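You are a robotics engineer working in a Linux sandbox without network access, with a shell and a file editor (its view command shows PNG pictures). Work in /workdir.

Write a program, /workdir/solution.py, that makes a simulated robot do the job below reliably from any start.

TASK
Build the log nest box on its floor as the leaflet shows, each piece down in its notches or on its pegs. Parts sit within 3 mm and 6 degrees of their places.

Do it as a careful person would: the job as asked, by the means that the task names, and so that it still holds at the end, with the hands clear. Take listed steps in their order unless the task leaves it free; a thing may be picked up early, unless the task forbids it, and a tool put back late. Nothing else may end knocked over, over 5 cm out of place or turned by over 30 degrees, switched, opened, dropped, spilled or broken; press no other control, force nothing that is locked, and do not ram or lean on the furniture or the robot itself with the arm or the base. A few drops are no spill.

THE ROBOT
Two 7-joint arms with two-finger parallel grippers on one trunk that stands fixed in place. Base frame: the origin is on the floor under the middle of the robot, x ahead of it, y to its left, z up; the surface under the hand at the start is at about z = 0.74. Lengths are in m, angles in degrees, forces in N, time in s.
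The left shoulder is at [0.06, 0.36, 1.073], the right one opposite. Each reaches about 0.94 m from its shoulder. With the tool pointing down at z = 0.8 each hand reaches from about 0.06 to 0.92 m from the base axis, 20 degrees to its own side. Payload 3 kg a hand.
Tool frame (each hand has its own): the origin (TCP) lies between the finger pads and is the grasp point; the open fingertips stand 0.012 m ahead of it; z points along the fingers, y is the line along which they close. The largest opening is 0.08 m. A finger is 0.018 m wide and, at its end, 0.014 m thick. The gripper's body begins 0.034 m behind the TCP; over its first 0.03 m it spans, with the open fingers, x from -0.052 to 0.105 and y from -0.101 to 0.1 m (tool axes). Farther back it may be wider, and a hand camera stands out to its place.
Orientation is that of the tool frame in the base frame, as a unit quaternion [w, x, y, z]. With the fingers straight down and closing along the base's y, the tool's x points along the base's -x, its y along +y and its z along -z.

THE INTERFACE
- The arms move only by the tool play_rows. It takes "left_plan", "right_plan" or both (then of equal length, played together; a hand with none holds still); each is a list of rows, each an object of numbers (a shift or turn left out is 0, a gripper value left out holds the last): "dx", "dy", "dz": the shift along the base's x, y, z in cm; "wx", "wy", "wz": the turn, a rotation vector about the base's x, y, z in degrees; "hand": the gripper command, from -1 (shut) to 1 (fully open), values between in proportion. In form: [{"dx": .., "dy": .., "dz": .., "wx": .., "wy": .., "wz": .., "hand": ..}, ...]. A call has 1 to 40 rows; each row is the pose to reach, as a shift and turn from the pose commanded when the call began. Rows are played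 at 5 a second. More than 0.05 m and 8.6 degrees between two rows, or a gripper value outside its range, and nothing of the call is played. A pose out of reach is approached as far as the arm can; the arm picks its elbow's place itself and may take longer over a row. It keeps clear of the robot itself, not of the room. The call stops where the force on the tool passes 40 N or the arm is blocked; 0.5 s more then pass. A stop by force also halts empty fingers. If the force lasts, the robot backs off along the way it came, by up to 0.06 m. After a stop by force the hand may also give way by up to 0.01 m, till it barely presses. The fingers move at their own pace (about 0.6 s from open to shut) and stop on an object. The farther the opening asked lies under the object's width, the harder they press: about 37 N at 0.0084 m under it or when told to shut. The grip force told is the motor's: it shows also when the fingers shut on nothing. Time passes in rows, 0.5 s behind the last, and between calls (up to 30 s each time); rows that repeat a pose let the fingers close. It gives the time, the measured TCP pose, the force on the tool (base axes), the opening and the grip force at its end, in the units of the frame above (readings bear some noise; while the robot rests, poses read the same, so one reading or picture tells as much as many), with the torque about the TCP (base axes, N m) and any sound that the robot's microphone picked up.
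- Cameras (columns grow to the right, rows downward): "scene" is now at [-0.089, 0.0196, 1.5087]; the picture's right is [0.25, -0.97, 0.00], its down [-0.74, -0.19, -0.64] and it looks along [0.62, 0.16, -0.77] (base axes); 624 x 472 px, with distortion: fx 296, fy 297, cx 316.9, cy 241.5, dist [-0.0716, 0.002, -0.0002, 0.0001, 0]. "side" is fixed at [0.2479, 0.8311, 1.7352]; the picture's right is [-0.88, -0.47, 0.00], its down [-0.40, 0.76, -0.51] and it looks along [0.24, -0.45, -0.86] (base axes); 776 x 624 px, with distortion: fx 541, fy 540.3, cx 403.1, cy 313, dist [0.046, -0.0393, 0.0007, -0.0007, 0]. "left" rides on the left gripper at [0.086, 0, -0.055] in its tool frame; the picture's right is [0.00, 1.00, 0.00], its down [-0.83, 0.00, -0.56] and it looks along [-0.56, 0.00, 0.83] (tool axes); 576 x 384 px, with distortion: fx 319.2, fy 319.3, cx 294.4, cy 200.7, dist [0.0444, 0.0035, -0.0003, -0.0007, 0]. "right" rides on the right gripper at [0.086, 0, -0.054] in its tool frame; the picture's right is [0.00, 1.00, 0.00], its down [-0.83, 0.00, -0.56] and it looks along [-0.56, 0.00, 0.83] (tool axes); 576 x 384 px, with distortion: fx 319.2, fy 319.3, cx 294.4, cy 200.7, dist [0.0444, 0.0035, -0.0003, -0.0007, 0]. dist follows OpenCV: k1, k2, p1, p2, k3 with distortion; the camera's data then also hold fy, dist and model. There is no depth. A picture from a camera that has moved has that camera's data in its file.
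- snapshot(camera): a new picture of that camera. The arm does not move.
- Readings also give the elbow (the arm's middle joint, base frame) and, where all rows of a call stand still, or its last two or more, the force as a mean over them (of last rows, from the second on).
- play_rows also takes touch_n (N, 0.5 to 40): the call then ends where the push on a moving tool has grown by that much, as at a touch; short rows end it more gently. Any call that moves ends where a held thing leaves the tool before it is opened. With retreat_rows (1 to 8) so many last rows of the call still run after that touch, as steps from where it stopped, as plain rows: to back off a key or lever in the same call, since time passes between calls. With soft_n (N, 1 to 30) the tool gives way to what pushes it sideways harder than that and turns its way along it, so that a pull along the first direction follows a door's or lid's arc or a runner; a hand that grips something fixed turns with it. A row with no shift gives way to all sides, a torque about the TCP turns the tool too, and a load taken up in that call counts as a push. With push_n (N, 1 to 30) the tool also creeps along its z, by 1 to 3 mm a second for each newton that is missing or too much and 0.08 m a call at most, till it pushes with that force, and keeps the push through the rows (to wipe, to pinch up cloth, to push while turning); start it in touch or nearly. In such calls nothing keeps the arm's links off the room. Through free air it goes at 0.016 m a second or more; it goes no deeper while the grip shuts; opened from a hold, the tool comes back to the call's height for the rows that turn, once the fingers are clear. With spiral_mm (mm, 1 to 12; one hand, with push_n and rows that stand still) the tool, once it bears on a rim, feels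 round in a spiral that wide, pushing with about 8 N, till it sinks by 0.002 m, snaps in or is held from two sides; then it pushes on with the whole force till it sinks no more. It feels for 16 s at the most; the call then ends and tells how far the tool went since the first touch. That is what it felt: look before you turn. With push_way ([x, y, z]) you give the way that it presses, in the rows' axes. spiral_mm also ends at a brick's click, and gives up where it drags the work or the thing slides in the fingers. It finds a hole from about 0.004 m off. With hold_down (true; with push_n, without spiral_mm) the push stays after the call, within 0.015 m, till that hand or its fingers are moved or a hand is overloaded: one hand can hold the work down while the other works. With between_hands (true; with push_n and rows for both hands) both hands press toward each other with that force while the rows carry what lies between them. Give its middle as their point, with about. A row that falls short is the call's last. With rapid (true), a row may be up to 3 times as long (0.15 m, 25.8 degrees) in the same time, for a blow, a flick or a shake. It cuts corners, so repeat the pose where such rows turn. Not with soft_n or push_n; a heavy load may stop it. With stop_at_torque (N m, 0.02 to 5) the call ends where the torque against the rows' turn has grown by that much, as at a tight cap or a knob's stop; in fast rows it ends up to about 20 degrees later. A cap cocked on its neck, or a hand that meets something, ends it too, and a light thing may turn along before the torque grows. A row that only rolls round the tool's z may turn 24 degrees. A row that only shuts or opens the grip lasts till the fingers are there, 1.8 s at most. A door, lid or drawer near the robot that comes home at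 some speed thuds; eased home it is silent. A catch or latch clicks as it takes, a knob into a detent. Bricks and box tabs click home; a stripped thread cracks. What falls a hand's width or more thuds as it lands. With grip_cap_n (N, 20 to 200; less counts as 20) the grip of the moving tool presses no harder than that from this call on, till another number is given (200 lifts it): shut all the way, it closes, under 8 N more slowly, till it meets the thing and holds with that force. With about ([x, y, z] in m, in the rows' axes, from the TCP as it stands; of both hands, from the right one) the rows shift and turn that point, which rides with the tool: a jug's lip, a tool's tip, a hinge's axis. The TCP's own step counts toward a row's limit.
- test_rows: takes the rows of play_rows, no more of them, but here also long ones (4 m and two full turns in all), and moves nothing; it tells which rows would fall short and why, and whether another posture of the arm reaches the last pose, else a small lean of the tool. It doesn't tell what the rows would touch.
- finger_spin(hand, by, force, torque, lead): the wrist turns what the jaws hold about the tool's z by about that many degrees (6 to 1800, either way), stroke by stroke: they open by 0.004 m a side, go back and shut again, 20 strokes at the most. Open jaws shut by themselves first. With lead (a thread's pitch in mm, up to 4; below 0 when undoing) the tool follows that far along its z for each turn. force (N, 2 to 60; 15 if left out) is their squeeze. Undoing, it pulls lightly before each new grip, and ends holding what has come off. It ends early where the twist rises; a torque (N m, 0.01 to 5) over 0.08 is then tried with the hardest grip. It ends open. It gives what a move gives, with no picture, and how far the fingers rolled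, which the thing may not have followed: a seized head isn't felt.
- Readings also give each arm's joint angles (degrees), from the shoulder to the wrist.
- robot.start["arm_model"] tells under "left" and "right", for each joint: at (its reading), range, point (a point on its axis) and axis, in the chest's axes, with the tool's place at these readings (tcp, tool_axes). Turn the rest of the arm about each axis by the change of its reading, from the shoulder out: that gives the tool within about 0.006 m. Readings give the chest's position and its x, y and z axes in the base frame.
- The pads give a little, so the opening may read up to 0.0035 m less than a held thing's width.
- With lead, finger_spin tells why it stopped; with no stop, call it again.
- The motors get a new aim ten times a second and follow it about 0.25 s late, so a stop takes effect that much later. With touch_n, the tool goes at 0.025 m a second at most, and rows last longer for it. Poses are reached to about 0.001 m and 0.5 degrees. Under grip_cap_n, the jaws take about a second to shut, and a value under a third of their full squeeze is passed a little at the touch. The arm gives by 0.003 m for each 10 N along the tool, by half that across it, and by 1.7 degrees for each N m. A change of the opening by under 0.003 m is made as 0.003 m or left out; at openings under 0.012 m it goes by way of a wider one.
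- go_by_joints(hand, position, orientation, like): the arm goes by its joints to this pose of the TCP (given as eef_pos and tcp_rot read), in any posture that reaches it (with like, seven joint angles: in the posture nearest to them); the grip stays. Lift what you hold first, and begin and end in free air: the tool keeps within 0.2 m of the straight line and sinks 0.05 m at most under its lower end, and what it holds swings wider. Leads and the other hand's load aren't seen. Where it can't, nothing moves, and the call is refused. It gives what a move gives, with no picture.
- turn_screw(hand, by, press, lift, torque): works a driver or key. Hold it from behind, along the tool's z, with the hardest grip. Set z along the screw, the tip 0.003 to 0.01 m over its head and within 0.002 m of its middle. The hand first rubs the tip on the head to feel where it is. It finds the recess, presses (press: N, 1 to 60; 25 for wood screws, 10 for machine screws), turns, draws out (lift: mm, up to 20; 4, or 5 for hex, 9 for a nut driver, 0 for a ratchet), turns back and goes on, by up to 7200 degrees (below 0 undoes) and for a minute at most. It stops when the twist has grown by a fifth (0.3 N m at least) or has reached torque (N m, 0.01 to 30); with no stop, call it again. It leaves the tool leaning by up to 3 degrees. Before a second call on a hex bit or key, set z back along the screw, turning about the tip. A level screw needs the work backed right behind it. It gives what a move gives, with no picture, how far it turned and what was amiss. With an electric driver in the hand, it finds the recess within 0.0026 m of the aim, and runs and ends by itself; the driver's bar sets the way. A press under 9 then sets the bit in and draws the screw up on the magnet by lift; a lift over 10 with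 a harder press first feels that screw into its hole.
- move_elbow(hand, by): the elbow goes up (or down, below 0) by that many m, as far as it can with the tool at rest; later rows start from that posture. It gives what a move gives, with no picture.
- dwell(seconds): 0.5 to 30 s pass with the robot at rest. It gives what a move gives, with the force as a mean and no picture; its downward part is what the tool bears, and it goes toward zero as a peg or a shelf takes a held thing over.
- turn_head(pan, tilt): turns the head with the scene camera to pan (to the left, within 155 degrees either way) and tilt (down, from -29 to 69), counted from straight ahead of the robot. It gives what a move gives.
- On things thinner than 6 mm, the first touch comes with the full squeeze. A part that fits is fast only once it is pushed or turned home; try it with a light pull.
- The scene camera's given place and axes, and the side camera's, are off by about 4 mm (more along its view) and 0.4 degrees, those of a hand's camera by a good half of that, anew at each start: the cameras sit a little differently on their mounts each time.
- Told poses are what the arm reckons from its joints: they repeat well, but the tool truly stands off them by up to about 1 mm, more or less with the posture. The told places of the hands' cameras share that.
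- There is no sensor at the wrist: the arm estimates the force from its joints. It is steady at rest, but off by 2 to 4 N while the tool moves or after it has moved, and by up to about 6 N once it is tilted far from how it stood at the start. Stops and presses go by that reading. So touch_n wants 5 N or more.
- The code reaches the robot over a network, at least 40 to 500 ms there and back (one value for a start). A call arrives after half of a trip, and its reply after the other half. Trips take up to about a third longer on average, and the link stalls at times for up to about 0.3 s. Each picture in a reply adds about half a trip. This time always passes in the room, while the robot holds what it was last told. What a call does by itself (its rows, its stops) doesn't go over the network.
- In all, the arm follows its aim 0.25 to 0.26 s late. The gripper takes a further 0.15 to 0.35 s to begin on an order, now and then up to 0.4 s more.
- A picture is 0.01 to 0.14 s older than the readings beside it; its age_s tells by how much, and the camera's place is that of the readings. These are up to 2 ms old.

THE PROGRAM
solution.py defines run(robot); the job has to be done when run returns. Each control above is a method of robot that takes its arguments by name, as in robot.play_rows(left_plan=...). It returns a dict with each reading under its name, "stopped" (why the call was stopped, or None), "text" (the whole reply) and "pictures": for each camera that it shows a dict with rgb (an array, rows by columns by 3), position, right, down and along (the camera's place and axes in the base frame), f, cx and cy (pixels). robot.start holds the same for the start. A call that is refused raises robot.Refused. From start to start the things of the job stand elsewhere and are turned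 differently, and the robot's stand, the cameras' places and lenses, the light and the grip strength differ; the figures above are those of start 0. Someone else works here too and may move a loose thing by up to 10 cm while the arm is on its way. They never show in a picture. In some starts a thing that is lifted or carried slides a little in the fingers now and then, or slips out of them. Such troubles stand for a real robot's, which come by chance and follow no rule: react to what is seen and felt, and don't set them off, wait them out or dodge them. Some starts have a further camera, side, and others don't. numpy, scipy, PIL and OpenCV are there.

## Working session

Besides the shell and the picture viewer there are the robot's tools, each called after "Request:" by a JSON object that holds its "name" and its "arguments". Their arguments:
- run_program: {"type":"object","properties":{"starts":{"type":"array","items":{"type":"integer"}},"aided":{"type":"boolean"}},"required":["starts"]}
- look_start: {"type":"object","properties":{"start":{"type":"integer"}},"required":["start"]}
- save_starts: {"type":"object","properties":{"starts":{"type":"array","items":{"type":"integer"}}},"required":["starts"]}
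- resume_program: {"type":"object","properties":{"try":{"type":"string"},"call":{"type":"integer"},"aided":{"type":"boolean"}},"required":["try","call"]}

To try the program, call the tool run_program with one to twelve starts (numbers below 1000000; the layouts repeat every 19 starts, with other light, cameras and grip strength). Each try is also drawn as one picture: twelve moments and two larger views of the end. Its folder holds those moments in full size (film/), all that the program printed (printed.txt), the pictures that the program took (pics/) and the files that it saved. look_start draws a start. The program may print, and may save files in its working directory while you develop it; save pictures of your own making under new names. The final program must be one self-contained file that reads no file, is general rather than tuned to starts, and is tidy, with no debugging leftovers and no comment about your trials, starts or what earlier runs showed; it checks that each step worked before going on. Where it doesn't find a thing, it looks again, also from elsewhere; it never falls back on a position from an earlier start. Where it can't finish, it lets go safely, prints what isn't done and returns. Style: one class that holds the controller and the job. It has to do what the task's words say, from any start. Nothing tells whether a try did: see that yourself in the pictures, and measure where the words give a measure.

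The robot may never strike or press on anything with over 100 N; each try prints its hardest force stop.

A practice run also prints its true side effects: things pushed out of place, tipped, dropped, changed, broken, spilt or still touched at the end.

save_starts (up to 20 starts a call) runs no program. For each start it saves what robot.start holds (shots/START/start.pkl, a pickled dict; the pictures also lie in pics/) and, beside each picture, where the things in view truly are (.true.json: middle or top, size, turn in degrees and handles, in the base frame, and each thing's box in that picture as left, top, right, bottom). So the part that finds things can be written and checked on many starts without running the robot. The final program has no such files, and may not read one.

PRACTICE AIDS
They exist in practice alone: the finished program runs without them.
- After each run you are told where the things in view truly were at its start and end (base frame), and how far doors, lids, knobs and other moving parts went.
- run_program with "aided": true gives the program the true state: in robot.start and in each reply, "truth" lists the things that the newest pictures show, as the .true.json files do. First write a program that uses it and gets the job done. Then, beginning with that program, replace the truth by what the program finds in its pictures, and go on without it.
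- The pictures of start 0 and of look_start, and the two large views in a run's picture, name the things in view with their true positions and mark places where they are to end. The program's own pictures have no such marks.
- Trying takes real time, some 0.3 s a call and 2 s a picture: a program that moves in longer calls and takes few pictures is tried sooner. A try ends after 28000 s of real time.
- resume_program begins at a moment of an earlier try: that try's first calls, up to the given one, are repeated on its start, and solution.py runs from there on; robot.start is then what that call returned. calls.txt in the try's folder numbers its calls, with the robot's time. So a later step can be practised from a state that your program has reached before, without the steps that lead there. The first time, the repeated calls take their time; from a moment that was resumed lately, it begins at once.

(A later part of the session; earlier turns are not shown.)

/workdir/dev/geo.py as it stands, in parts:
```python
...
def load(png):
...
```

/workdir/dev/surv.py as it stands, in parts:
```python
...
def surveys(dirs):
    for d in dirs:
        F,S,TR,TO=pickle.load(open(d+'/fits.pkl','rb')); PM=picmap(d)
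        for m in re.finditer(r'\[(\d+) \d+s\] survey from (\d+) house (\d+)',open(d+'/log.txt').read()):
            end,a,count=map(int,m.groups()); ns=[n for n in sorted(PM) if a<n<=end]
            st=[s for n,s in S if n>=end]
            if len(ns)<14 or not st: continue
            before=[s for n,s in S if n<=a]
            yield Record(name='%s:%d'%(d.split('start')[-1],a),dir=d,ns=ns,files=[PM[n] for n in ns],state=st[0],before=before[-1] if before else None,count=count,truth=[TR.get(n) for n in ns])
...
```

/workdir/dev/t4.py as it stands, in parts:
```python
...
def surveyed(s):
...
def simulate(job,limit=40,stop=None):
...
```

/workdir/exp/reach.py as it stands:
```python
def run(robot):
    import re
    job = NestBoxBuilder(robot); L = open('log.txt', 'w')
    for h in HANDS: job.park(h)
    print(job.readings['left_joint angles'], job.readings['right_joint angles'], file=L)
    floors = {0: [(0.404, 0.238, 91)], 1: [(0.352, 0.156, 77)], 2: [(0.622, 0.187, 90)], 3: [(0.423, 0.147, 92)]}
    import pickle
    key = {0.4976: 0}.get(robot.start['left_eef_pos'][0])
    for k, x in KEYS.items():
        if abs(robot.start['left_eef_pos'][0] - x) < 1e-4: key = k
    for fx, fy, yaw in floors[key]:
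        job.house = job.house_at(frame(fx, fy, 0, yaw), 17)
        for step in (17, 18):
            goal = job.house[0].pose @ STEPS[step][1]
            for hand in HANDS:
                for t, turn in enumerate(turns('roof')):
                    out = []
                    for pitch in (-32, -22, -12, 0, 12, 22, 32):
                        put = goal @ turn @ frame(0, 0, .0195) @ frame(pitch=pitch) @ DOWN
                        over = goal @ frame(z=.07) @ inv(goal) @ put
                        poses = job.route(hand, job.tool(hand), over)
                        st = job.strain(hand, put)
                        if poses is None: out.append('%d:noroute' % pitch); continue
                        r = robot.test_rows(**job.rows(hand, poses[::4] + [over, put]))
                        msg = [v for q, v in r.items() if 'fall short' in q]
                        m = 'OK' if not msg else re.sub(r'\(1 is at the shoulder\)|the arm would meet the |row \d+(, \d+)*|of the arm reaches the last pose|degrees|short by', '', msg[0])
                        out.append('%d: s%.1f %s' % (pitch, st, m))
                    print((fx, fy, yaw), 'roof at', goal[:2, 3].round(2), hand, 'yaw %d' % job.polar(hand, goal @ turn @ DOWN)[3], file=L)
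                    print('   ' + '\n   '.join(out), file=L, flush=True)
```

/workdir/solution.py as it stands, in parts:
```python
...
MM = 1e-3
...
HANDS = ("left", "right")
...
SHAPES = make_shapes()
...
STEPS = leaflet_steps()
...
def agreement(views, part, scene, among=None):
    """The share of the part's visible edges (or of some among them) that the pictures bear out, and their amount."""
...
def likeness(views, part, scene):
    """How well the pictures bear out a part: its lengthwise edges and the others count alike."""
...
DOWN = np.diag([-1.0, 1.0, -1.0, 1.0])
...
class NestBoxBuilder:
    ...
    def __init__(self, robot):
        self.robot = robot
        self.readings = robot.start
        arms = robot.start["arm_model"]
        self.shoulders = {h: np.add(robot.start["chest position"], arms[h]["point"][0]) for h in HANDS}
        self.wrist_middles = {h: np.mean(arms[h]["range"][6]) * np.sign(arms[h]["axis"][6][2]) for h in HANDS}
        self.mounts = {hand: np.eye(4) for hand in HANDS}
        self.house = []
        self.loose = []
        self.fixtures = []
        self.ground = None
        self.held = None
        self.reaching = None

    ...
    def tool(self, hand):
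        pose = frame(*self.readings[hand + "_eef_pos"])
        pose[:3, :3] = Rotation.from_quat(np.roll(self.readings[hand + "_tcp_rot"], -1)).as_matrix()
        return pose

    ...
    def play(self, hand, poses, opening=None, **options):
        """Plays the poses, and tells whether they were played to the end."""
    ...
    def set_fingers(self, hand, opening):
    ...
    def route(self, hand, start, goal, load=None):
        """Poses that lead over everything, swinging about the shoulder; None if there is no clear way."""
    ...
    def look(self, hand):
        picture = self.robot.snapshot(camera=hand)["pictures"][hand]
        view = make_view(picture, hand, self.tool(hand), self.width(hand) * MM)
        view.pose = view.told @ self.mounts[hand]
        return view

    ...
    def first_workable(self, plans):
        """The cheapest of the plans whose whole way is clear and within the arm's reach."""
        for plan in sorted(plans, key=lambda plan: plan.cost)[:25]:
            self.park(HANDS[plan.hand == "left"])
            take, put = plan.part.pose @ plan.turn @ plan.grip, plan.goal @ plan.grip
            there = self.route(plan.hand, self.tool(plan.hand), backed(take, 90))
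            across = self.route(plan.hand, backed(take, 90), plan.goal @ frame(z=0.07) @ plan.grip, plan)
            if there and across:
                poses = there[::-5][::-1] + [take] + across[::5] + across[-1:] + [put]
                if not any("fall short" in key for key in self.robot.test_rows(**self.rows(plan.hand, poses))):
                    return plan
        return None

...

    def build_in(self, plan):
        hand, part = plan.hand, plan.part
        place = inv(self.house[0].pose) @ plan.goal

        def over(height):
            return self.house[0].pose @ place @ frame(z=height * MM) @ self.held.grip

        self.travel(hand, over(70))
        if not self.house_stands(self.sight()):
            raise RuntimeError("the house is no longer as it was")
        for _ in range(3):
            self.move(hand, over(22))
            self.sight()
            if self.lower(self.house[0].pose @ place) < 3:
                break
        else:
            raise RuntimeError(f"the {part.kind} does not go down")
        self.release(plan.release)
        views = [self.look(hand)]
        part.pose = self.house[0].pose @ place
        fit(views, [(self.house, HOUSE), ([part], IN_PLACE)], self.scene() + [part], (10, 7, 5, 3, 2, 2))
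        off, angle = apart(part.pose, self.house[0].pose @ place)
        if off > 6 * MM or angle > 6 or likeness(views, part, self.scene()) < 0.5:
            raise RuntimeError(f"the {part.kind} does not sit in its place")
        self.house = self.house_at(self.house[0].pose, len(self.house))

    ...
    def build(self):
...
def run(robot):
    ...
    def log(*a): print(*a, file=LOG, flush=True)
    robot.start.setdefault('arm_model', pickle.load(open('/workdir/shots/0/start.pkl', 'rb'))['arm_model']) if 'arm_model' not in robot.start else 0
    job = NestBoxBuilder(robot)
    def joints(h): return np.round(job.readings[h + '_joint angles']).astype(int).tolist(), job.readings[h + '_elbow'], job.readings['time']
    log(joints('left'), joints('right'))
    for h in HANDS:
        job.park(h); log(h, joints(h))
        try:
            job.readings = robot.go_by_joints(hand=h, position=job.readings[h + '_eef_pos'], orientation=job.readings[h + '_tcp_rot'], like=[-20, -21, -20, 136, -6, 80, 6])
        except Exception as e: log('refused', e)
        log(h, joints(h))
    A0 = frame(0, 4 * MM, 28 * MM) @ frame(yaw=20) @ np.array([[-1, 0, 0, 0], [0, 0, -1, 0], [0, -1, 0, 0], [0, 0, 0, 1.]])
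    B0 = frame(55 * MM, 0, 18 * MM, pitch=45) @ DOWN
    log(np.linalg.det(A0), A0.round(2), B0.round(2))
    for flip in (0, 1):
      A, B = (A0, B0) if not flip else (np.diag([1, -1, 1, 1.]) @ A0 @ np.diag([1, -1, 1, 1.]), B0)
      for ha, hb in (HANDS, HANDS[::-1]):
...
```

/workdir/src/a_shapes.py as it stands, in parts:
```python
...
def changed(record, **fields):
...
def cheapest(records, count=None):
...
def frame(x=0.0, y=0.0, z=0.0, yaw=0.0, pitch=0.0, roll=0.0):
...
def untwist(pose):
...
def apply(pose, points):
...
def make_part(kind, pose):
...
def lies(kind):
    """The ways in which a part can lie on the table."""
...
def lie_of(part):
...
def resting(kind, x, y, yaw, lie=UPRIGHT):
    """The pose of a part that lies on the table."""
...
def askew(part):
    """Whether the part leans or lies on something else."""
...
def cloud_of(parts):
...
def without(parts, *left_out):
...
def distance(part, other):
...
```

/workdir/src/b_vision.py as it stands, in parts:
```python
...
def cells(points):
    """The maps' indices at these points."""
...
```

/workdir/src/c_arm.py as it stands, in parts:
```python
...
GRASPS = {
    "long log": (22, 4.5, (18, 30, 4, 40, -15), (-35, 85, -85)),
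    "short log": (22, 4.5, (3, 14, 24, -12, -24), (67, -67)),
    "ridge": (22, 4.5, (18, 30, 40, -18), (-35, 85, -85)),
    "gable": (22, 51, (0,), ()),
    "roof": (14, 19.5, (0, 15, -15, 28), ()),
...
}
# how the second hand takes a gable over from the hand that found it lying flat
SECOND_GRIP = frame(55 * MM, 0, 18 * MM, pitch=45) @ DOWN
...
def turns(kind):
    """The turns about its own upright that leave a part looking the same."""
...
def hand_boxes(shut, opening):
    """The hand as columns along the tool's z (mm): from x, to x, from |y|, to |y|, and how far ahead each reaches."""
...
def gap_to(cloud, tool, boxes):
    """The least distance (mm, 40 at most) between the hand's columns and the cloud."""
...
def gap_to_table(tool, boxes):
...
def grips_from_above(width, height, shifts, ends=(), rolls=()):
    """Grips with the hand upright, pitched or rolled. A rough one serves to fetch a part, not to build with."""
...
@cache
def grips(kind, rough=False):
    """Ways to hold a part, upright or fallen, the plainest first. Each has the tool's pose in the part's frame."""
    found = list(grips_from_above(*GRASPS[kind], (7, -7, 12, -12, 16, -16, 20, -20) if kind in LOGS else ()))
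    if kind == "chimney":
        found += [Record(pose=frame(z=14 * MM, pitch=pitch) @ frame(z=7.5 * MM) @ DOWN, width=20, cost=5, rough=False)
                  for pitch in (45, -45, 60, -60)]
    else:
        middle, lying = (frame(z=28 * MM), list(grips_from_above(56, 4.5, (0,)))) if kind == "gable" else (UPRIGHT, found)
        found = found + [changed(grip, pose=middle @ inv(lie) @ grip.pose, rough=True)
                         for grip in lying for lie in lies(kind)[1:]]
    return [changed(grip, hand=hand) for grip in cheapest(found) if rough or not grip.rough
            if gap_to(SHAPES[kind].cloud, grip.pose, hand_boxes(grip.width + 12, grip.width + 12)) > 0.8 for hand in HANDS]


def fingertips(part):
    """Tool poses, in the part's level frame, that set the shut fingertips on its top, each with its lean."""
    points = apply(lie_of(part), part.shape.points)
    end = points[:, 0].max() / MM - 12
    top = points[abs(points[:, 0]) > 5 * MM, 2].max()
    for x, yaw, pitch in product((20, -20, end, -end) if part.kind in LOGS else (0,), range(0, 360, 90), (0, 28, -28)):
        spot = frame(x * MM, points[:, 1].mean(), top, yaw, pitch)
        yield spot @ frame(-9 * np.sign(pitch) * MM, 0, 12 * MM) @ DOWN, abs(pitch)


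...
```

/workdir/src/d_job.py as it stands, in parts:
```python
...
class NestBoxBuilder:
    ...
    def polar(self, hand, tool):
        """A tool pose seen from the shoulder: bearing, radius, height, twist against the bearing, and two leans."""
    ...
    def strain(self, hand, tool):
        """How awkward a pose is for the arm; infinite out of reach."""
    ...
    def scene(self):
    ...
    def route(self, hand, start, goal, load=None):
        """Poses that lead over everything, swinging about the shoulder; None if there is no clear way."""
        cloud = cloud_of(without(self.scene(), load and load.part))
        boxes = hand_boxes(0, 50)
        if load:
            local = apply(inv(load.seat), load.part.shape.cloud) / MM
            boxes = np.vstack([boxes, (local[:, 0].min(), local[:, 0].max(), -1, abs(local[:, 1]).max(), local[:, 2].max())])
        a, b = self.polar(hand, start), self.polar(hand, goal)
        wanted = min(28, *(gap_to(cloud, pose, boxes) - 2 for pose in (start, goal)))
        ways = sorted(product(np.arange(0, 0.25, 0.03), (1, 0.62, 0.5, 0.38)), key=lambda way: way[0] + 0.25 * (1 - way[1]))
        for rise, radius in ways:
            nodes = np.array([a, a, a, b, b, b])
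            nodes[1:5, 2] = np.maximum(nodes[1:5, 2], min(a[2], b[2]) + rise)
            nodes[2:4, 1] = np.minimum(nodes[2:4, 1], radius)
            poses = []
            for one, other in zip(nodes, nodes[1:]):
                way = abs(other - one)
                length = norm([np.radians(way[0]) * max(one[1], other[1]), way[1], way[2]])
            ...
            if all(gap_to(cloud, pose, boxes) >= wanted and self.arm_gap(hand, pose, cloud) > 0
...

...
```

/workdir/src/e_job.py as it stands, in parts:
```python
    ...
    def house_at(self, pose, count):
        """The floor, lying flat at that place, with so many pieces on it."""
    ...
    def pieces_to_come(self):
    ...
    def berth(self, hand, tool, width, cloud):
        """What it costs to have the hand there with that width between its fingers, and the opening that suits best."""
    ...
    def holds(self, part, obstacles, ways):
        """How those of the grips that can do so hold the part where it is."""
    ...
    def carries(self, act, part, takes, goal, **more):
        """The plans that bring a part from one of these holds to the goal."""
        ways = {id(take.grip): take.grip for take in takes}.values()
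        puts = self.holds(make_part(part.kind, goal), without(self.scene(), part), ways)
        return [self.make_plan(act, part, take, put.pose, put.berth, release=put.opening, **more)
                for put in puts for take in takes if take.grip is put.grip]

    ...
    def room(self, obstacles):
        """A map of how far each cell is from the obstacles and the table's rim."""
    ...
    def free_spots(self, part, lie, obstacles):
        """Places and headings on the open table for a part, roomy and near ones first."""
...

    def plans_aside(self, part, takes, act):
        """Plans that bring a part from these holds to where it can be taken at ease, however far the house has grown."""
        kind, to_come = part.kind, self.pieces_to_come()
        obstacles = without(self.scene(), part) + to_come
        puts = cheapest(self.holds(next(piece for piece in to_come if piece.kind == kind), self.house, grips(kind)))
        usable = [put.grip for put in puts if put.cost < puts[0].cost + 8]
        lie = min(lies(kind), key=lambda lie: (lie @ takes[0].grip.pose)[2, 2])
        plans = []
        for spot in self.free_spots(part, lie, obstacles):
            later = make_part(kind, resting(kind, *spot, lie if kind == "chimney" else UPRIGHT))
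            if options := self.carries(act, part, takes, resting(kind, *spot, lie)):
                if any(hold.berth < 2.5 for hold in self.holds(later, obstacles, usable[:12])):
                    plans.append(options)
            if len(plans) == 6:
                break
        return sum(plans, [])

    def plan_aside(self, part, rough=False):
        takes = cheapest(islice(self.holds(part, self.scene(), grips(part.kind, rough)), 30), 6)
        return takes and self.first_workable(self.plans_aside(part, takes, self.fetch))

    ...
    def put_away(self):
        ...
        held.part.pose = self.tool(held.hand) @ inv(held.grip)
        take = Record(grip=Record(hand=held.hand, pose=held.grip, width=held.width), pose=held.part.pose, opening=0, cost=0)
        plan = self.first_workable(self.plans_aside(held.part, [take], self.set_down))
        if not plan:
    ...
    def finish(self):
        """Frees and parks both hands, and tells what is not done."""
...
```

```bash
cd /workdir && python3 - <<'E'
import re
p='src/e_job.py'; s=open(p).read()
old=s[s.index("    def plans_aside("):s.index("    def plan_aside(")]
new='''    def plans_aside(self, part, takes, act):
        """Plans that bring a part from these holds to where it can be taken at ease, however far the house has grown."""
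        kind, to_come = part.kind, self.pieces_to_come()
        obstacles = without(self.scene(), part) + to_come
        puts = cheapest(put for piece in [piece for piece in to_come if piece.kind == kind][:1]
                        for put in self.holds(piece, self.house, grips(kind)))
        usable = grips_of(put for put in puts if put.cost < puts[0].cost + 8) or grips(kind)
        lie = min(lies(kind), key=lambda lie: (lie @ takes[0].grip.pose)[2, 2])
        plans = []
        for spot in self.free_spots(part, lie, obstacles)[:1500]:
            later = make_part(kind, resting(kind, *spot, lie if kind == "chimney" else UPRIGHT))
            if options := self.carries(act, part, takes, resting(kind, *spot, lie)):
                if any(hold.berth < 2.5 for hold in self.holds(later, obstacles, usable[:20])):
                    plans.append(options)
            if len(plans) == 6:
                break
        return sum(plans, [])

'''
s=s.replace(old,new)
s=s.replace('''        ways = {id(take.grip): take.grip for take in takes}.values()
        puts = self.holds(make_part(part.kind, goal), without(self.scene(), part), ways)
''','''        puts = self.holds(make_part(part.kind, goal), without(self.scene(), part), grips_of(takes))
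''')
open(p,'w').write(s)
p='src/c_arm.py'; s=open(p).read()
s=s.replace('''def fingertips(part):''','''def grips_of(holds):
    return list({id(hold.grip): hold.grip for hold in holds}.values())


def fingertips(part):''')
open(p,'w').write(s)
E
cat > dev/t13.py <<'E'
# offline: the planner on fallen parts
from t4 import *
rng=np.random.default_rng(int(sys.argv[1]))
def place(job,part,lie,near):
    others=without(job.scene(),part); room=job.room(others)
    for k in range(5000):
        c=job.house[0].pose[:2,3]+rng.normal(size=2)*near
        pose=resting(part.kind,*c,rng.uniform(0,360),lie)
        if room[cells(apply(pose,part.shape.cloud))].min()>0.002: part.pose=pose; return
for s in map(int,sys.argv[2:]):
  for kind,step in (('long log',4),('short log',10),('gable',14),('ridge',16),('chimney',19),('roof',17)):
    job=surveyed(s)
    for k,_ in STEPS[:step]:
        job.loose.remove(min((p for p in job.loose if p.kind==k),key=lambda p:distance(p,job.house[0]))) if 0 else None
        p=min((p for p in job.loose if p.kind==k),key=lambda p:distance(p,job.house[0])); job.loose=without(job.loose,p)
    job.house=job.house_at(job.house[0].pose,step)
    part=[p for p in job.loose if p.kind==kind][0]; L=lies(kind); lie=L[rng.integers(1,len(L))] if len(L)>1 else L[0]
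    place(job,part,lie,0.12); t0=time.time()
    d=cloud_of([part]); gap=job.room(without(job.scene(),part))[cells(d)].min()
    print(s,kind,part.pose[:2,3].round(2),'gap %.0f'%(gap*1e3),'::','; '.join(simulate(job,8,lambda j:True)),'| t %.0f'%(time.time()-t0),flush=True)
E
(timeout 550 python3 dev/t13.py 1 0 5 > /tmp/a1.txt 2>&1 &  timeout 550 python3 dev/t13.py 2 7 3 > /tmp/a2.txt 2>&1; wait); cat /tmp/a1.txt /tmp/a2.txt
```

```text
0 long log [0.4  0.14] gap 13 :: SHOVE(0.36,0.14) l long  c3.6 o0 r-90p0 roll; FETCH(0.79,0.62) l roof c4.2 o30; l long  c6.5 o38 | t 6
0 short log [0.5  0.05] gap 34 :: SHOVE(0.48,0.02) r short c-0.2 o0 r90p0 roll; l short c6.0 o38 | t 2
Traceback (most recent call last):
  File "/workdir/dev/t13.py", line 20, in <module>
    print(s,kind,part.pose[:2,3].round(2),'gap %.0f'%(gap*1e3),'::','; '.join(simulate(job,8,lambda j:True)),'| t %.0f'%(time.time()-t0),flush=True)
                                                                              ~~~~~~~~^^^^^^^^^^^^^^^^^^^^^
  File "/workdir/dev/t4.py", line 39, in simulate
    try: job.put_away()
         ~~~~~~~~~~~~^^
  File "/tmp/nb.py", line 1354, in put_away
    plan = self.first_workable(self.plans_aside(held.part, [take], self.set_down))
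                               ~~~~~~~~~~~~~~~~^^^^^^^^^^^^^^^^^^^^^^^^^^^^^^^^^^
  File "/tmp/nb.py", line 1175, in plans_aside
    if options := self.carries(act, part, takes, resting(kind, *spot, lie)):
                  ~~~~~~~~~~~~^^^^^^^^^^^^^^^^^^^^^^^^^^^^^^^^^^^^^^^^^^^^^
  File "/tmp/nb.py", line 1130, in carries
    for put in puts for take in takes if take.grip is put.grip]
               ^^^^
  File "/tmp/nb.py", line 1113, in holds
    yield Record(grip=grip, pose=part.pose @ turn, opening=opening, berth=cost, cost=grip.cost + cost)
                                                                                     ^^^^^^^^^
AttributeError: 'types.SimpleNamespace' object has no attribute 'cost'
7 long log [0.54 0.36] gap 12 :: SHOVE(0.53,0.33) l long  c0.7 o0 r90p0 roll; l long  c7.2 o38 | t 3
7 short log [0.52 0.52] gap 29 :: SHOVE(0.49,0.52) l short c0.2 o0 r-90p0 roll; r short c7.0 o38 | t 2
Traceback (most recent call last):
  File "/workdir/dev/t13.py", line 20, in <module>
    print(s,kind,part.pose[:2,3].round(2),'gap %.0f'%(gap*1e3),'::','; '.join(simulate(job,8,lambda j:True)),'| t %.0f'%(time.time()-t0),flush=True)
                                                                              ~~~~~~~~^^^^^^^^^^^^^^^^^^^^^
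  File "/workdir/dev/t4.py", line 39, in simulate
    try: job.put_away()
         ~~~~~~~~~~~~^^
  File "/tmp/nb.py", line 1354, in put_away
    plan = self.first_workable(self.plans_aside(held.part, [take], self.set_down))
                               ~~~~~~~~~~~~~~~~^^^^^^^^^^^^^^^^^^^^^^^^^^^^^^^^^^
  File "/tmp/nb.py", line 1175, in plans_aside
    if options := self.carries(act, part, takes, resting(kind, *spot, lie)):
                  ~~~~~~~~~~~~^^^^^^^^^^^^^^^^^^^^^^^^^^^^^^^^^^^^^^^^^^^^^
  File "/tmp/nb.py", line 1130, in carries
    for put in puts for take in takes if take.grip is put.grip]
               ^^^^
  File "/tmp/nb.py", line 1113, in holds
    yield Record(grip=grip, pose=part.pose @ turn, opening=opening, berth=cost, cost=grip.cost + cost)
                                                                                     ^^^^^^^^^
AttributeError: 'types.SimpleNamespace' object has no attribute 'cost'
```

```bash
cd /workdir && python3 - <<'E'
p='src/e_job.py'; s=open(p).read()
s=s.replace('''        take = Record(grip=Record(hand=held.hand, pose=held.grip, width=held.width), pose=held.part.pose, opening=0, cost=0)
''','''        grip = Record(hand=held.hand, pose=held.grip, width=held.width, cost=0)
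        take = Record(grip=grip, pose=held.part.pose, opening=0, cost=0)
''')
open(p,'w').write(s)
E
(timeout 570 python3 dev/t13.py 1 0 5 1 > /tmp/a1.txt 2>&1 &  timeout 570 python3 dev/t13.py 2 7 3 8 > /tmp/a2.txt 2>&1; wait); cat /tmp/a1.txt /tmp/a2.txt
```

```text
0 long log [0.4  0.14] gap 13 :: SHOVE(0.36,0.14) l long  c3.6 o0 r-90p0 roll; FETCH(0.79,0.62) l roof c4.2 o30; l long  c6.5 o38 | t 6
0 short log [0.5  0.05] gap 34 :: SHOVE(0.48,0.02) r short c-0.2 o0 r90p0 roll; l short c6.0 o38 | t 3
0 gable [0.62 0.41] gap 20 :: HAND_OVER(0.46,0.00) l gable c1.8 o72 r-90p0; FAIL there is no place to put the gable | t 6
0 ridge [0.42 0.07] gap 20 :: SHOVE(0.46,0.08) r ridge c0.7 o0 r90p0 roll; r ridge c6.6 o38 r0p-12 | t 1
0 chimney [0.54 0.09] gap 24 :: FAIL no hand can get at a chimney | t 1
0 roof [0.62 0.46] gap 50 :: SHOVE(0.73,0.12) l roof c5.2 o0 r0p0; l roof c7.1 o30 | t 1
5 long log [ 0.66 -0.21] gap 3 :: SHOVE(0.63,-0.18) r long  c1.2 o0 r-90p0 roll; l long  c6.7 o38 | t 4
5 short log [ 0.54 -0.03] gap 50 :: SHOVE(0.53,-0.07) r short c-0.7 o0 r-90p0 roll; r short c7.5 o38 | t 2
5 gable [ 0.49 -0.12] gap 16 :: HAND_OVER(0.46,0.00) l gable c1.4 o72 r-90p0; FAIL there is no place to put the gable | t 6
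5 ridge [ 0.56 -0.07] gap 4 :: SHOVE(0.53,-0.07) r ridge c0.6 o0 r90p0 roll; r ridge c5.1 o38 | t 1
5 chimney [ 0.47 -0.06] gap 64 :: FAIL no hand can get at a chimney | t 0
5 roof [ 0.73 -0.15] gap 42 :: l roof c6.9 o30 | t 1
likeness [0.77 0.83 0.84 0.84] 20s
1 long log [0.55 0.43] gap 4 :: SHOVE(0.51,0.43) l long  c-1.9 o0 r-90p0 roll; l long  c6.2 o38 | t 5
1 short log [0.52 0.39] gap 4 :: SHOVE(0.54,0.42) l short c-2.0 o0 r-90p0 roll; FETCH(0.58,0.45) l short c12.0 o38; l short c6.3 o38 | t 4
1 gable [0.62 0.08] gap 26 :: HAND_OVER(0.46,0.00) l gable c1.6 o72 r-90p0; FAIL there is no place to put the gable | t 7
1 ridge [0.56 0.47] gap 36 :: SHOVE(0.52,0.47) l ridge c0.9 o0 r-90p0 roll; l ridge c5.4 o38 | t 1
1 chimney [0.75 0.26] gap 96 :: l chimn c12.4 o36 r0p-45 | t 0
1 roof [ 0.6  -0.01] gap 56 :: l roof c5.8 o30 | t 1
7 long log [0.54 0.36] gap 12 :: SHOVE(0.53,0.33) l long  c0.7 o0 r90p0 roll; l long  c7.2 o38 | t 3
7 short log [0.52 0.52] gap 29 :: SHOVE(0.49,0.52) l short c0.2 o0 r-90p0 roll; r short c7.0 o38 | t 2
7 gable [0.48 0.53] gap 60 :: HAND_OVER(0.46,0.00) l gable c1.0 o72 r-90p0; FAIL there is no place to put the gable | t 4
7 ridge [0.35 0.46] gap 32 :: SHOVE(0.32,0.48) l ridge c2.0 o0 r-90p0 roll; l ridge c8.0 o38 r0p12 | t 1
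7 chimney [0.51 0.22] gap 8 :: FAIL no hand can get at a chimney | t 0
7 roof [0.35 0.49] gap 4 :: l roof c5.4 o30 | t 1
likeness [0.76 0.85 0.85 0.85] 21s
3 long log [0.43 0.54] gap 14 :: SHOVE(0.47,0.54) l long  c3.7 o0 r-90p0 roll; l long  c6.5 o38 | t 2
3 short log [0.84 0.38] gap 10 :: FETCH(0.79,0.43) l short c22.6 o29 r-106p0; SHOVE(0.79,0.47) l short c-0.2 o0 r-90p0 roll; l short c7.1 o38 | t 9
3 gable [0.49 0.11] gap 20 :: HAND_OVER(0.46,0.00) l gable c1.7 o72 r-90p0; FAIL there is no place to put the gable | t 7
3 ridge [0.59 0.45] gap 4 :: SHOVE(0.63,0.44) l ridge c1.1 o0 r90p0 roll; l ridge c5.2 o38 | t 7
3 chimney [0.76 0.33] gap 22 :: FAIL no hand can get at a chimney | t 0
3 roof [0.62 0.58] gap 35 :: l roof c6.2 o30 | t 1
likeness [0.83 0.85 0.87 0.87] 60s
8 long log [0.45 0.13] gap 28 :: SHOVE(0.48,0.13) r long  c1.0 o0 r-90p0 roll; l long  c7.0 o38 | t 4
8 short log [0.65 0.55] gap 68 :: SHOVE(0.62,0.53) l short c0.7 o0 r90p0 roll; l short c7.2 o38 | t 1
8 gable [0.46 0.42] gap 8 :: HAND_OVER(0.46,0.00) l gable c3.5 o72 r90p0; FAIL there is no place to put the gable | t 4
8 ridge [0.65 0.08] gap 49 :: SHOVE(0.62,0.11) l ridge c2.1 o0 r90p0 roll; l ridge c5.3 o38 | t 1
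8 chimney [0.75 0.27] gap 37 :: FAIL no hand can get at a chimney | t 0
8 roof [0.67 0.5 ] gap 40 :: l roof c5.6 o30 | t 1
```

```bash
cd /workdir && cat > dev/t14.py <<'E'
from t4 import *
job=surveyed(0); step=14
for k,_ in STEPS[:step]:
    p=min((p for p in job.loose if p.kind==k),key=lambda p:distance(p,job.house[0])); job.loose=without(job.loose,p)
job.house=job.house_at(job.house[0].pose,step)
print(job.house[0].pose[:3,3])
part=[p for p in job.loose if p.kind=='gable'][0]
for h in HANDS:
    T=resting('gable',.5,.0,0 if h=='left' else 180)@SECOND_GRIP
    print(h,T[2,2],job.strain(h,T),gap_to_table(T,hand_boxes(22,25)), job.berth(h,T,22,np.zeros((0,3))))
for g in grips('chimney'):
    if g.hand=='left':
        for lie in lies('chimney')[1:]:
            P=resting('chimney',.5,.3,0,lie)
            r=[(round((P@t@g.pose)[2,2],2),round(gap_to_table(P@t@g.pose,hand_boxes(20,23)),1)) for t in turns('chimney')]
            print(np.round(untwist(g.pose@DOWN)*[1e3,1e3,1e3,57.3,57.3,57.3]),min(r),P[2,3])
E
python3 dev/t14.py
```

```text
[0.54336909 0.22282594 0.74      ]
left -0.7071067811865475 0.882454749411473 3.150757595082543 (inf, None)
right -0.7071067811865475 1.2042927226625746 3.150757595082543 (np.float64(1.8524408708107227), 38)
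[ 0.  0. 22.  0.  0.  0.] (np.float64(-0.07), np.float64(-114.8)) 0.7500577205485447
[ 0.  0. 22.  0.  0.  0.] (np.float64(-0.07), np.float64(-114.8)) 0.7500577205485447
[ 0.  0. 24.  0. 12.  0.] (np.float64(-0.28), np.float64(-88.2)) 0.7500577205485447
[ 0.  0. 24.  0. 12.  0.] (np.float64(-0.28), np.float64(-88.2)) 0.7500577205485447
[ -0.   0.  24.   0. -12.   0.] (np.float64(-0.28), np.float64(-54.0)) 0.7500577205485447
[ -0.   0.  24.   0. -12.   0.] (np.float64(-0.28), np.float64(-54.0)) 0.7500577205485447
[ 1.  0. 24.  0. 22.  0.] (np.float64(-0.44), np.float64(-73.5)) 0.7500577205485447
[ 1.  0. 24.  0. 22.  0.] (np.float64(-0.44), np.float64(-73.5)) 0.7500577205485447
[ -1.   0.  24.   0. -22.   0.] (np.float64(-0.44), np.float64(-30.6)) 0.7500577205485447
[ -1.   0.  24.   0. -22.   0.] (np.float64(-0.44), np.float64(-30.6)) 0.7500577205485447
[ 2.  0. 25.  0. 32.  0.] (np.float64(-0.59), np.float64(-56.1)) 0.7500577205485447
[ 2.  0. 25.  0. 32.  0.] (np.float64(-0.59), np.float64(-56.1)) 0.7500577205485447
[ 5.  0. 19.  0. 45.  0.] (np.float64(-0.75), np.float64(-28.5)) 0.7500577205485447
[ 5.  0. 19.  0. 45.  0.] (np.float64(-0.75), np.float64(-28.5)) 0.7500577205485447
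[ -5.   0.  19.   0. -45.   0.] (np.float64(-0.75), np.float64(1.7)) 0.7500577205485447
[ -5.   0.  19.   0. -45.   0.] (np.float64(-0.75), np.float64(1.7)) 0.7500577205485447
[ 6.  0. 18.  0. 60.  0.] (np.float64(-0.9), np.float64(3.0)) 0.7500577205485447
[ 6.  0. 18.  0. 60.  0.] (np.float64(-0.9), np.float64(3.0)) 0.7500577205485447
[ -6.   0.  18.   0. -60.   0.] (np.float64(-0.9), np.float64(3.0)) 0.7500577205485447
[ -6.   0.  18.   0. -60.   0.] (np.float64(-0.9), np.float64(3.0)) 0.7500577205485447
```

```bash
cd /workdir && python3 - <<'E'
p='src/c_arm.py'; s=open(p).read()
old=s[s.index("@cache\ndef grips("):s.index("def grips_of(")]
new='''@cache
def grips(kind, rough=False):
    """Ways to hold a part, upright or fallen, the plainest first. Each has the tool's pose in the part's frame."""
    found = list(grips_from_above(*GRASPS[kind], (7, -7, 12, -12, 16, -16, 20, -20) if kind in LOGS else ()))
    for lie in lies(kind)[1:]:
        if kind in LOGS:
            found += [changed(grip, pose=inv(lie) @ grip.pose, rough=True) for grip in found if grip.pose[2, 2] < -0.5]
        for width, height, yaw in SIDE_GRASPS.get(kind, ()):
            found += [changed(grip, pose=frame(z=height * MM) @ inv(lie) @ frame(yaw=yaw) @ grip.pose, rough=True)
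                      for grip in grips_from_above(width, 4.5, (0,))]
    for pitch in (45, -45, 60, -60) if kind == "chimney" else ():
        found.append(Record(pose=frame(z=14 * MM, pitch=pitch) @ frame(z=7.5 * MM) @ DOWN, width=20, cost=5, rough=False))
    return [changed(grip, hand=hand) for grip in cheapest(found) if rough or not grip.rough
            if gap_to(SHAPES[kind].cloud, grip.pose, hand_boxes(grip.width + 12, grip.width + 12)) > 0.8 for hand in HANDS]


'''
s=s.replace(old,new)
s=s.replace('''# how the second hand takes''','''# kind: width, place along the part's upright (mm) and turn (degrees) of the grips for one that lies on its side
SIDE_GRASPS = {"gable": [(56, 28, 0)], "chimney": [(20, 16, 0), (43, 21.5, 90)]}
# how the second hand takes''')
open(p,'w').write(s)
p='src/d_job.py'; s=open(p).read()
old=s[s.index("        if load:\n            local"):s.index("        a, b = self.polar(hand, start)")]
new='''        if load:
            local = apply(inv(load.seat), load.part.shape.cloud) / MM
            boxes = np.vstack([boxes] + [(cut[0, 0], cut[-1, 0], -1, abs(cut[:, 1]).max(), cut[:, 2].max())
                                         for cut in np.array_split(local[local[:, 0].argsort()], 6)])
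'''
s=s.replace(old,new)
open(p,'w').write(s)
E
sed -i "s/for kind,step in (('long log',4),('short log',10),('gable',14),('ridge',16),('chimney',19),('roof',17)):/for kind,step in eval(os.environ.get('K',\"(('long log',4),('short log',10),('gable',14),('ridge',16),('chimney',19),('roof',17))\")):/" dev/t13.py
export K="[('gable',14),('gable',15)]+[('chimney',19)]*5"; (timeout 570 python3 dev/t13.py 1 0 5 1 > /tmp/a1.txt 2>&1 &  timeout 570 python3 dev/t13.py 2 7 3 8 > /tmp/a2.txt 2>&1; wait); cat /tmp/a1.txt /tmp/a2.txt
```

```text
0 gable [0.7  0.34] gap 4 :: HAND_OVER(0.46,0.00) l gable c10.6 o72 r90p-12; put 0.50 -0.03 c1.7; l gable c5.7 o38 | t 1
0 gable [0.5  0.05] gap 20 :: HAND_OVER(0.46,0.00) l gable c6.3 o72 r-90p-12; put 0.50 -0.20 c1.1; l gable c6.5 o38 | t 1
0 chimney [0.4  0.33] gap 8 :: FETCH(0.48,0.43) l chimn c8.4 o36 r-180p-72; l chimn c12.3 o36 r0p-45 | t 4
0 chimney [0.37 0.26] gap 12 :: FAIL no hand can get at a chimney | t 1
0 chimney [0.75 0.21] gap 64 :: FAIL no hand can get at a chimney | t 0
0 chimney [0.73 0.04] gap 81 :: FETCH(0.72,0.04) l chimn c3.6 o59 r0p-86; l chimn c12.6 o36 r0p-45 | t 3
0 chimney [0.5  0.11] gap 4 :: FAIL no hand can get at a chimney | t 2
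5 gable [ 0.56 -0.08] gap 82 :: HAND_OVER(0.46,0.00) l gable c1.2 o72 r-90p0; put 0.55 -0.10 c2.6; r gable c5.4 o38 | t 1
5 gable [ 0.66 -0.21] gap 15 :: HAND_OVER(0.46,0.00) r gable c1.6 o72 r90p0; put 0.72 0.33 c2.8; l gable c6.2 o38 | t 1
5 chimney [ 0.61 -0.01] gap 10 :: r chimn c15.7 o36 r0p60 | t 1
5 chimney [ 0.54 -0.03] gap 43 :: FETCH(0.53,-0.05) r chimn c3.9 o59 r-72p-77; FETCH(0.53,-0.05) r chimn c7.2 o36 r0p60; l chimn c10.9 o36 r0p-45 | t 5
5 chimney [ 0.52 -0.02] gap 41 :: l chimn c10.6 o36 r0p-45 | t 1
5 chimney [ 0.6  -0.02] gap 16 :: FETCH(0.55,-0.05) r chimn c6.6 o59 r80p-68; r chimn c10.9 o36 r0p-45 | t 3
5 chimney [ 0.56 -0.07] gap 46 :: FETCH(0.53,-0.10) r chimn c3.7 o36 r-180p-82; r chimn c12.6 o36 r0p-45 | t 6
1 gable [0.61 0.04] gap 58 :: HAND_OVER(0.46,0.00) l gable c5.0 o72 r-90p-12; put 0.82 -0.24 c2.3; l gable c6.4 o38 | t 1
1 gable [0.54 0.09] gap 4 :: FAIL no gable was found | t 1
1 chimney [0.64 0.14] gap 10 :: FETCH(0.60,0.07) r chimn c8.4 o59 r80p-68; r chimn c11.3 o36 r0p-45 | t 2
1 chimney [ 0.57 -0.05] gap 160 :: l chimn c12.9 o36 r0p-45 | t 0
1 chimney [0.45 0.08] gap 18 :: l chimn c11.1 o36 r0p-45 | t 1
1 chimney [0.5  0.42] gap 64 :: l chimn c12.7 o36 r0p-45 | t 0
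1 chimney [0.53 0.05] gap 77 :: FETCH(0.53,0.07) r chimn c3.7 o59 r-72p-77; FETCH(0.53,0.07) r chimn c8.3 o36 r0p-45; r chimn c11.0 o36 r0p-45 | t 4
7 gable [0.62 0.37] gap 36 :: HAND_OVER(0.46,0.00) l gable c2.1 o72 r-90p0; put 0.38 -0.20 c0.9; l gable c5.9 o38 | t 1
7 gable [0.5  0.48] gap 68 :: HAND_OVER(0.46,0.00) l gable c1.9 o72 r-90p0; put 0.43 -0.22 c1.1; l gable c6.0 o38 | t 1
7 chimney [0.53 0.32] gap 28 :: l chimn c11.6 o36 r0p60 | t 0
7 chimney [0.27 0.19] gap 6 :: FAIL no hand can get at a chimney | t 1
7 chimney [0.31 0.11] gap 23 :: r chimn c11.2 o36 r0p60 | t 1
7 chimney [0.42 0.36] gap 8 :: FAIL no hand can get at a chimney | t 1
7 chimney [0.59 0.24] gap 47 :: FETCH(0.62,0.16) l chimn c6.4 o36 r-180p-72; r chimn c12.9 o36 r0p60 | t 5
3 gable [0.48 0.48] gap 6 :: HAND_OVER(0.46,0.00) l gable c2.5 o72 r-90p0; put 0.55 0.04 c1.9; FETCH(0.62,0.48) l roof c9.0 o30 r0p22; l gable c5.5 o38 | t 1
3 gable [0.49 0.43] gap 10 :: SHOVE(0.54,0.45) l gable c-2.8 o0 r-90p0; SHOVE(0.52,0.51) l gable c-2.4 o0 r-90p0; HAND_OVER(0.46,0.00) l gable c1.1 o72 r-90p0; put 0.60 -0.24 c2.0; FETCH(0.62,0.48) l roof c9.0 o30 r0p22; r gable c7.9 o38 r0p-12 | t 2
3 chimney [0.66 0.56] gap 178 :: l chimn c12.5 o36 r0p60 | t 0
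3 chimney [0.81 0.14] gap 26 :: FETCH(0.77,0.09) l chimn c6.6 o36 r-180p-82; l chimn c12.9 o36 r0p-45 | t 4
3 chimney [0.47 0.31] gap 6 :: FAIL no hand can get at a chimney | t 1
3 chimney [0.57 0.15] gap 16 :: FAIL no hand can get at a chimney | t 2
3 chimney [0.52 0.1 ] gap 36 :: FETCH(0.53,0.09) l chimn c5.1 o59 r-72p77; FETCH(0.53,0.09) l chimn c8.9 o36 r0p-45; l chimn c10.8 o36 r0p-45 | t 5
8 gable [0.54 0.53] gap 62 :: HAND_OVER(0.46,0.00) l gable c1.0 o72 r-90p0; put 0.72 -0.17 c1.5; l gable c6.5 o38 | t 1
8 gable [0.59 0.12] gap 14 :: SHOVE(0.57,0.06) r gable c-3.6 o0 r118p0; HAND_OVER(0.46,0.00) r gable c2.6 o72 r90p0; put 0.60 0.02 c1.6; l gable c6.3 o38 | t 1
8 chimney [0.62 0.16] gap 20 :: FAIL no hand can get at a chimney | t 1
8 chimney [0.64 0.17] gap 4 :: FAIL no hand can get at a chimney | t 1
8 chimney [0.73 0.38] gap 26 :: FETCH(0.67,0.45) l chimn c9.2 o59 r80p-68; l chimn c11.7 o36 r0p60 | t 3
8 chimney [0.78 0.37] gap 75 :: FETCH(0.70,0.45) l chimn c9.2 o59 r-80p68; l chimn c11.8 o36 r0p60 | t 3
8 chimney [0.83 0.31] gap 48 :: FETCH(0.79,0.43) l chimn c4.6 o59 r0p86; l chimn c13.6 o36 r0p-60 | t 5
```

```bash
cd /workdir && cat > src/z_dev.py <<'E'


# ======== development hook (not part of the final program)
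def run(robot):
    import pickle, time, traceback, os, builtins
    LOG = open('log.txt', 'w'); FITS = []; N = [0]; T = [0.0]; STATES = []; TRUTH = {}; TOOLS = {}
    def log(*a):
        builtins.print('[%d %.0fs]' % (N[0], T[0]), *a, file=LOG, flush=True)
    class Proxy:
        start = robot.start
        Refused = robot.Refused
        def __getattr__(s, name):
            def call(**k):
                N[0] += 1
                o = getattr(robot, name)(**k)
                T[0] = o.get('time', T[0])
                if name == 'test_rows':
                    if any('fall short' in q for q in o): log('TEST', o['text'][:300])
                elif name != 'snapshot':
                    h = 'left' if 'left_plan' in k or k.get('hand') == 'left' else 'right'
                    TOOLS[N[0]] = (h, o[h + '_eef_pos'], o[h + '_tcp_rot'], o[h + '_width'], o[h + '_force'], o[h + '_joint angles'])
                    if name == 'go_by_joints': log('UNWIND', h, o[h + '_joint angles'])
                    if o['stopped'] or 'sound' in o['text'].lower() or 'heard' in o['text'].lower(): log('STOP', h, o['stopped'], o[h + '_eef_pos'], o[h + '_force'], o[h + '_width'], {q: v for q, v in o.items() if 'sound' in q or 'hear' in q})
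                    if o[h + '_elbow'][2] < 1.05: log('low elbow', h, o[h + '_elbow'], o[h + '_joint angles'])
                elif 'truth' in o: TRUTH[N[0]] = o['truth']
                return o
            return call
    g = globals()
    def tw(T): return np.array2string(untwist(T) * [1e3, 1e3, 1e3, 57.3, 57.3, 57.3], precision=1, suppress_small=True, max_line_width=200)
    def state(s): return {k: ([(p.kind, p.pose.copy()) for p in v] if k in ('house', 'loose', 'fixtures') else np.packbits(v > 0) if k == 'ground' else dict(v)) for k, v in vars(s).items() if k in ('house', 'loose', 'fixtures', 'ground', 'mounts') and v is not None}
    def dump(): pickle.dump((FITS, STATES, TRUTH, TOOLS), open('fits.pkl', 'wb'))
    real_fit = fit; QUIET = [0]
    def my_fit(views, bodies, scene, radii, mounts=None):
        before = [b[0][0].pose.copy() for b in bodies]
        real_fit(views, bodies, scene, radii, mounts)
        if mounts: log('mounts', *(tw(m) for m in mounts.values()))
        if len(views) == 1 and views[0].light.shape[0] > 300 and not QUIET[0]:
            FITS.append((views[0].n, views[0].hand, views[0].pose, views[0].width, [(p.kind, p.pose.copy()) for p in (scene + [q for b in bodies for q in b[0] if all(q is not r for r in scene)])], before))
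            for (parts, sp), b in zip(bodies, before):
                sa = np.array([agreement(views, p, scene) for p in parts]); p = parts[0]
                log('   fit', p.kind, tw(inv(b) @ p.pose), 'like %.2f' % likeness(views, p, scene), 'agr %.2f amt %d' % (sa[:, 0] @ sa[:, 1] / (sa[:, 1].sum() + 1e-6), sa[:, 1].sum()),
                    'rolled %.2f' % likeness(views, changed(p, pose=p.pose @ frame(roll=90)), without(scene, p)) if p.kind in LOGS else '')
    g['fit'] = my_fit
    real_search = search
    def my_search(views, part, *a):
        b = part.pose.copy(); real_search(views, part, *a); log('   search', part.kind, tw(inv(b) @ part.pose), 'agr %.2f' % agreement(views, part, [])[0])
        FITS.append((views[0].n, views[0].hand, views[0].pose, views[0].width, [(part.kind, part.pose.copy())], [b]))
    g['search'] = my_search
    rng = np.random.default_rng(int(abs(robot.start['left_eef_pos'][0]) * 1e4) + DEV_SEED)
    DROPS = {int(rng.choice(steps)): rng.uniform(*share) for steps, share in DEV_DROPS}
    class Dev(NestBoxBuilder):
        drop = None
        def look(s, hand):
            v = super().look(hand); v.n = N[0]; v.width = s.width(hand); return v
        def survey(s):
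            n = N[0]; t = time.process_time()
            try: super().survey()
            finally:
                log('survey from', n, 'house', len(s.house) - 1, dict(Counter(p.kind for p in s.loose)), np.sort([getattr(p, 'likeness', 1) for p in s.loose])[:4].round(2), '%.0fs' % (time.process_time() - t))
                for p in s.loose:
                    if askew(p) or lie_of(p) is not UPRIGHT: log('   fallen', p.kind, tw(p.pose), 'askew' if askew(p) else 'lying', '%.2f' % p.likeness)
        def plan_next(s):
            STATES.append((N[0], state(s))); dump()
            t = time.process_time(); plan = super().plan_next()
            log('== step', len(s.house), plan.act.__name__, plan.hand, plan.part.kind, plan.part.pose[:2, 3].round(3), '->', plan.goal[:2, 3].round(3), 'cost %.1f open %d' % (plan.cost, plan.opening), 'grip', tw(plan.grip @ DOWN), '%.0fs' % (time.process_time() - t))
            s.drop = DROPS.pop(len(s.house), None) if plan.act.__name__ == 'build_in' else None
            return plan
        def travel(s, hand, goal, *a, **k):
            if s.drop is not None and s.held:
                poses = s.route(hand, s.tool(hand), goal, s.held); share, s.drop = s.drop, None
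                s.play(hand, poses[:int(len(poses) * share) + 1]); log('DROP', s.held.part.kind, s.tool(hand)[:3, 3].round(3))
                s.play(hand, [s.tool(hand) @ frame(roll=k * rng.uniform(2, 5)) for k in (1, 1, 1)], s.held.width + 8)
                s.set_fingers(hand, 0)
            super().travel(hand, goal, *a, **k)
        def lower(s, goal, *a):
            h = s.held.hand; f0 = np.array(s.readings[h + '_force']); r = super().lower(goal, *a)
            log('   lower short %.2f' % r, 'dF', (s.readings[h + '_force'] - f0).round(1), 'w', s.readings[h + '_width'], 'err', tw(inv(goal) @ s.tool(h) @ inv(s.held.seat))); return r
    job = Dev(Proxy()); t0 = time.time()
    g['print'] = lambda *a: (log('PRINT', *a), builtins.print('[%d]' % N[0], *a))
    try: job.build(); job.finish()
    except Exception: log(traceback.format_exc()); builtins.print(traceback.format_exc()[-300:])
    STATES.append((N[0], state(job))); dump()
    builtins.print('built', len(job.house) - 1, 'real %.0f' % (time.time() - t0))


DEV_SEED = 0
DEV_DROPS = []
E
cat src/?_*.py > solution.py && python3 -c "import ast;ast.parse(open('solution.py').read())" && python3 -m pyflakes solution.py 2>&1 | head
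```

```text
python3.13: No module named pyflakes
```

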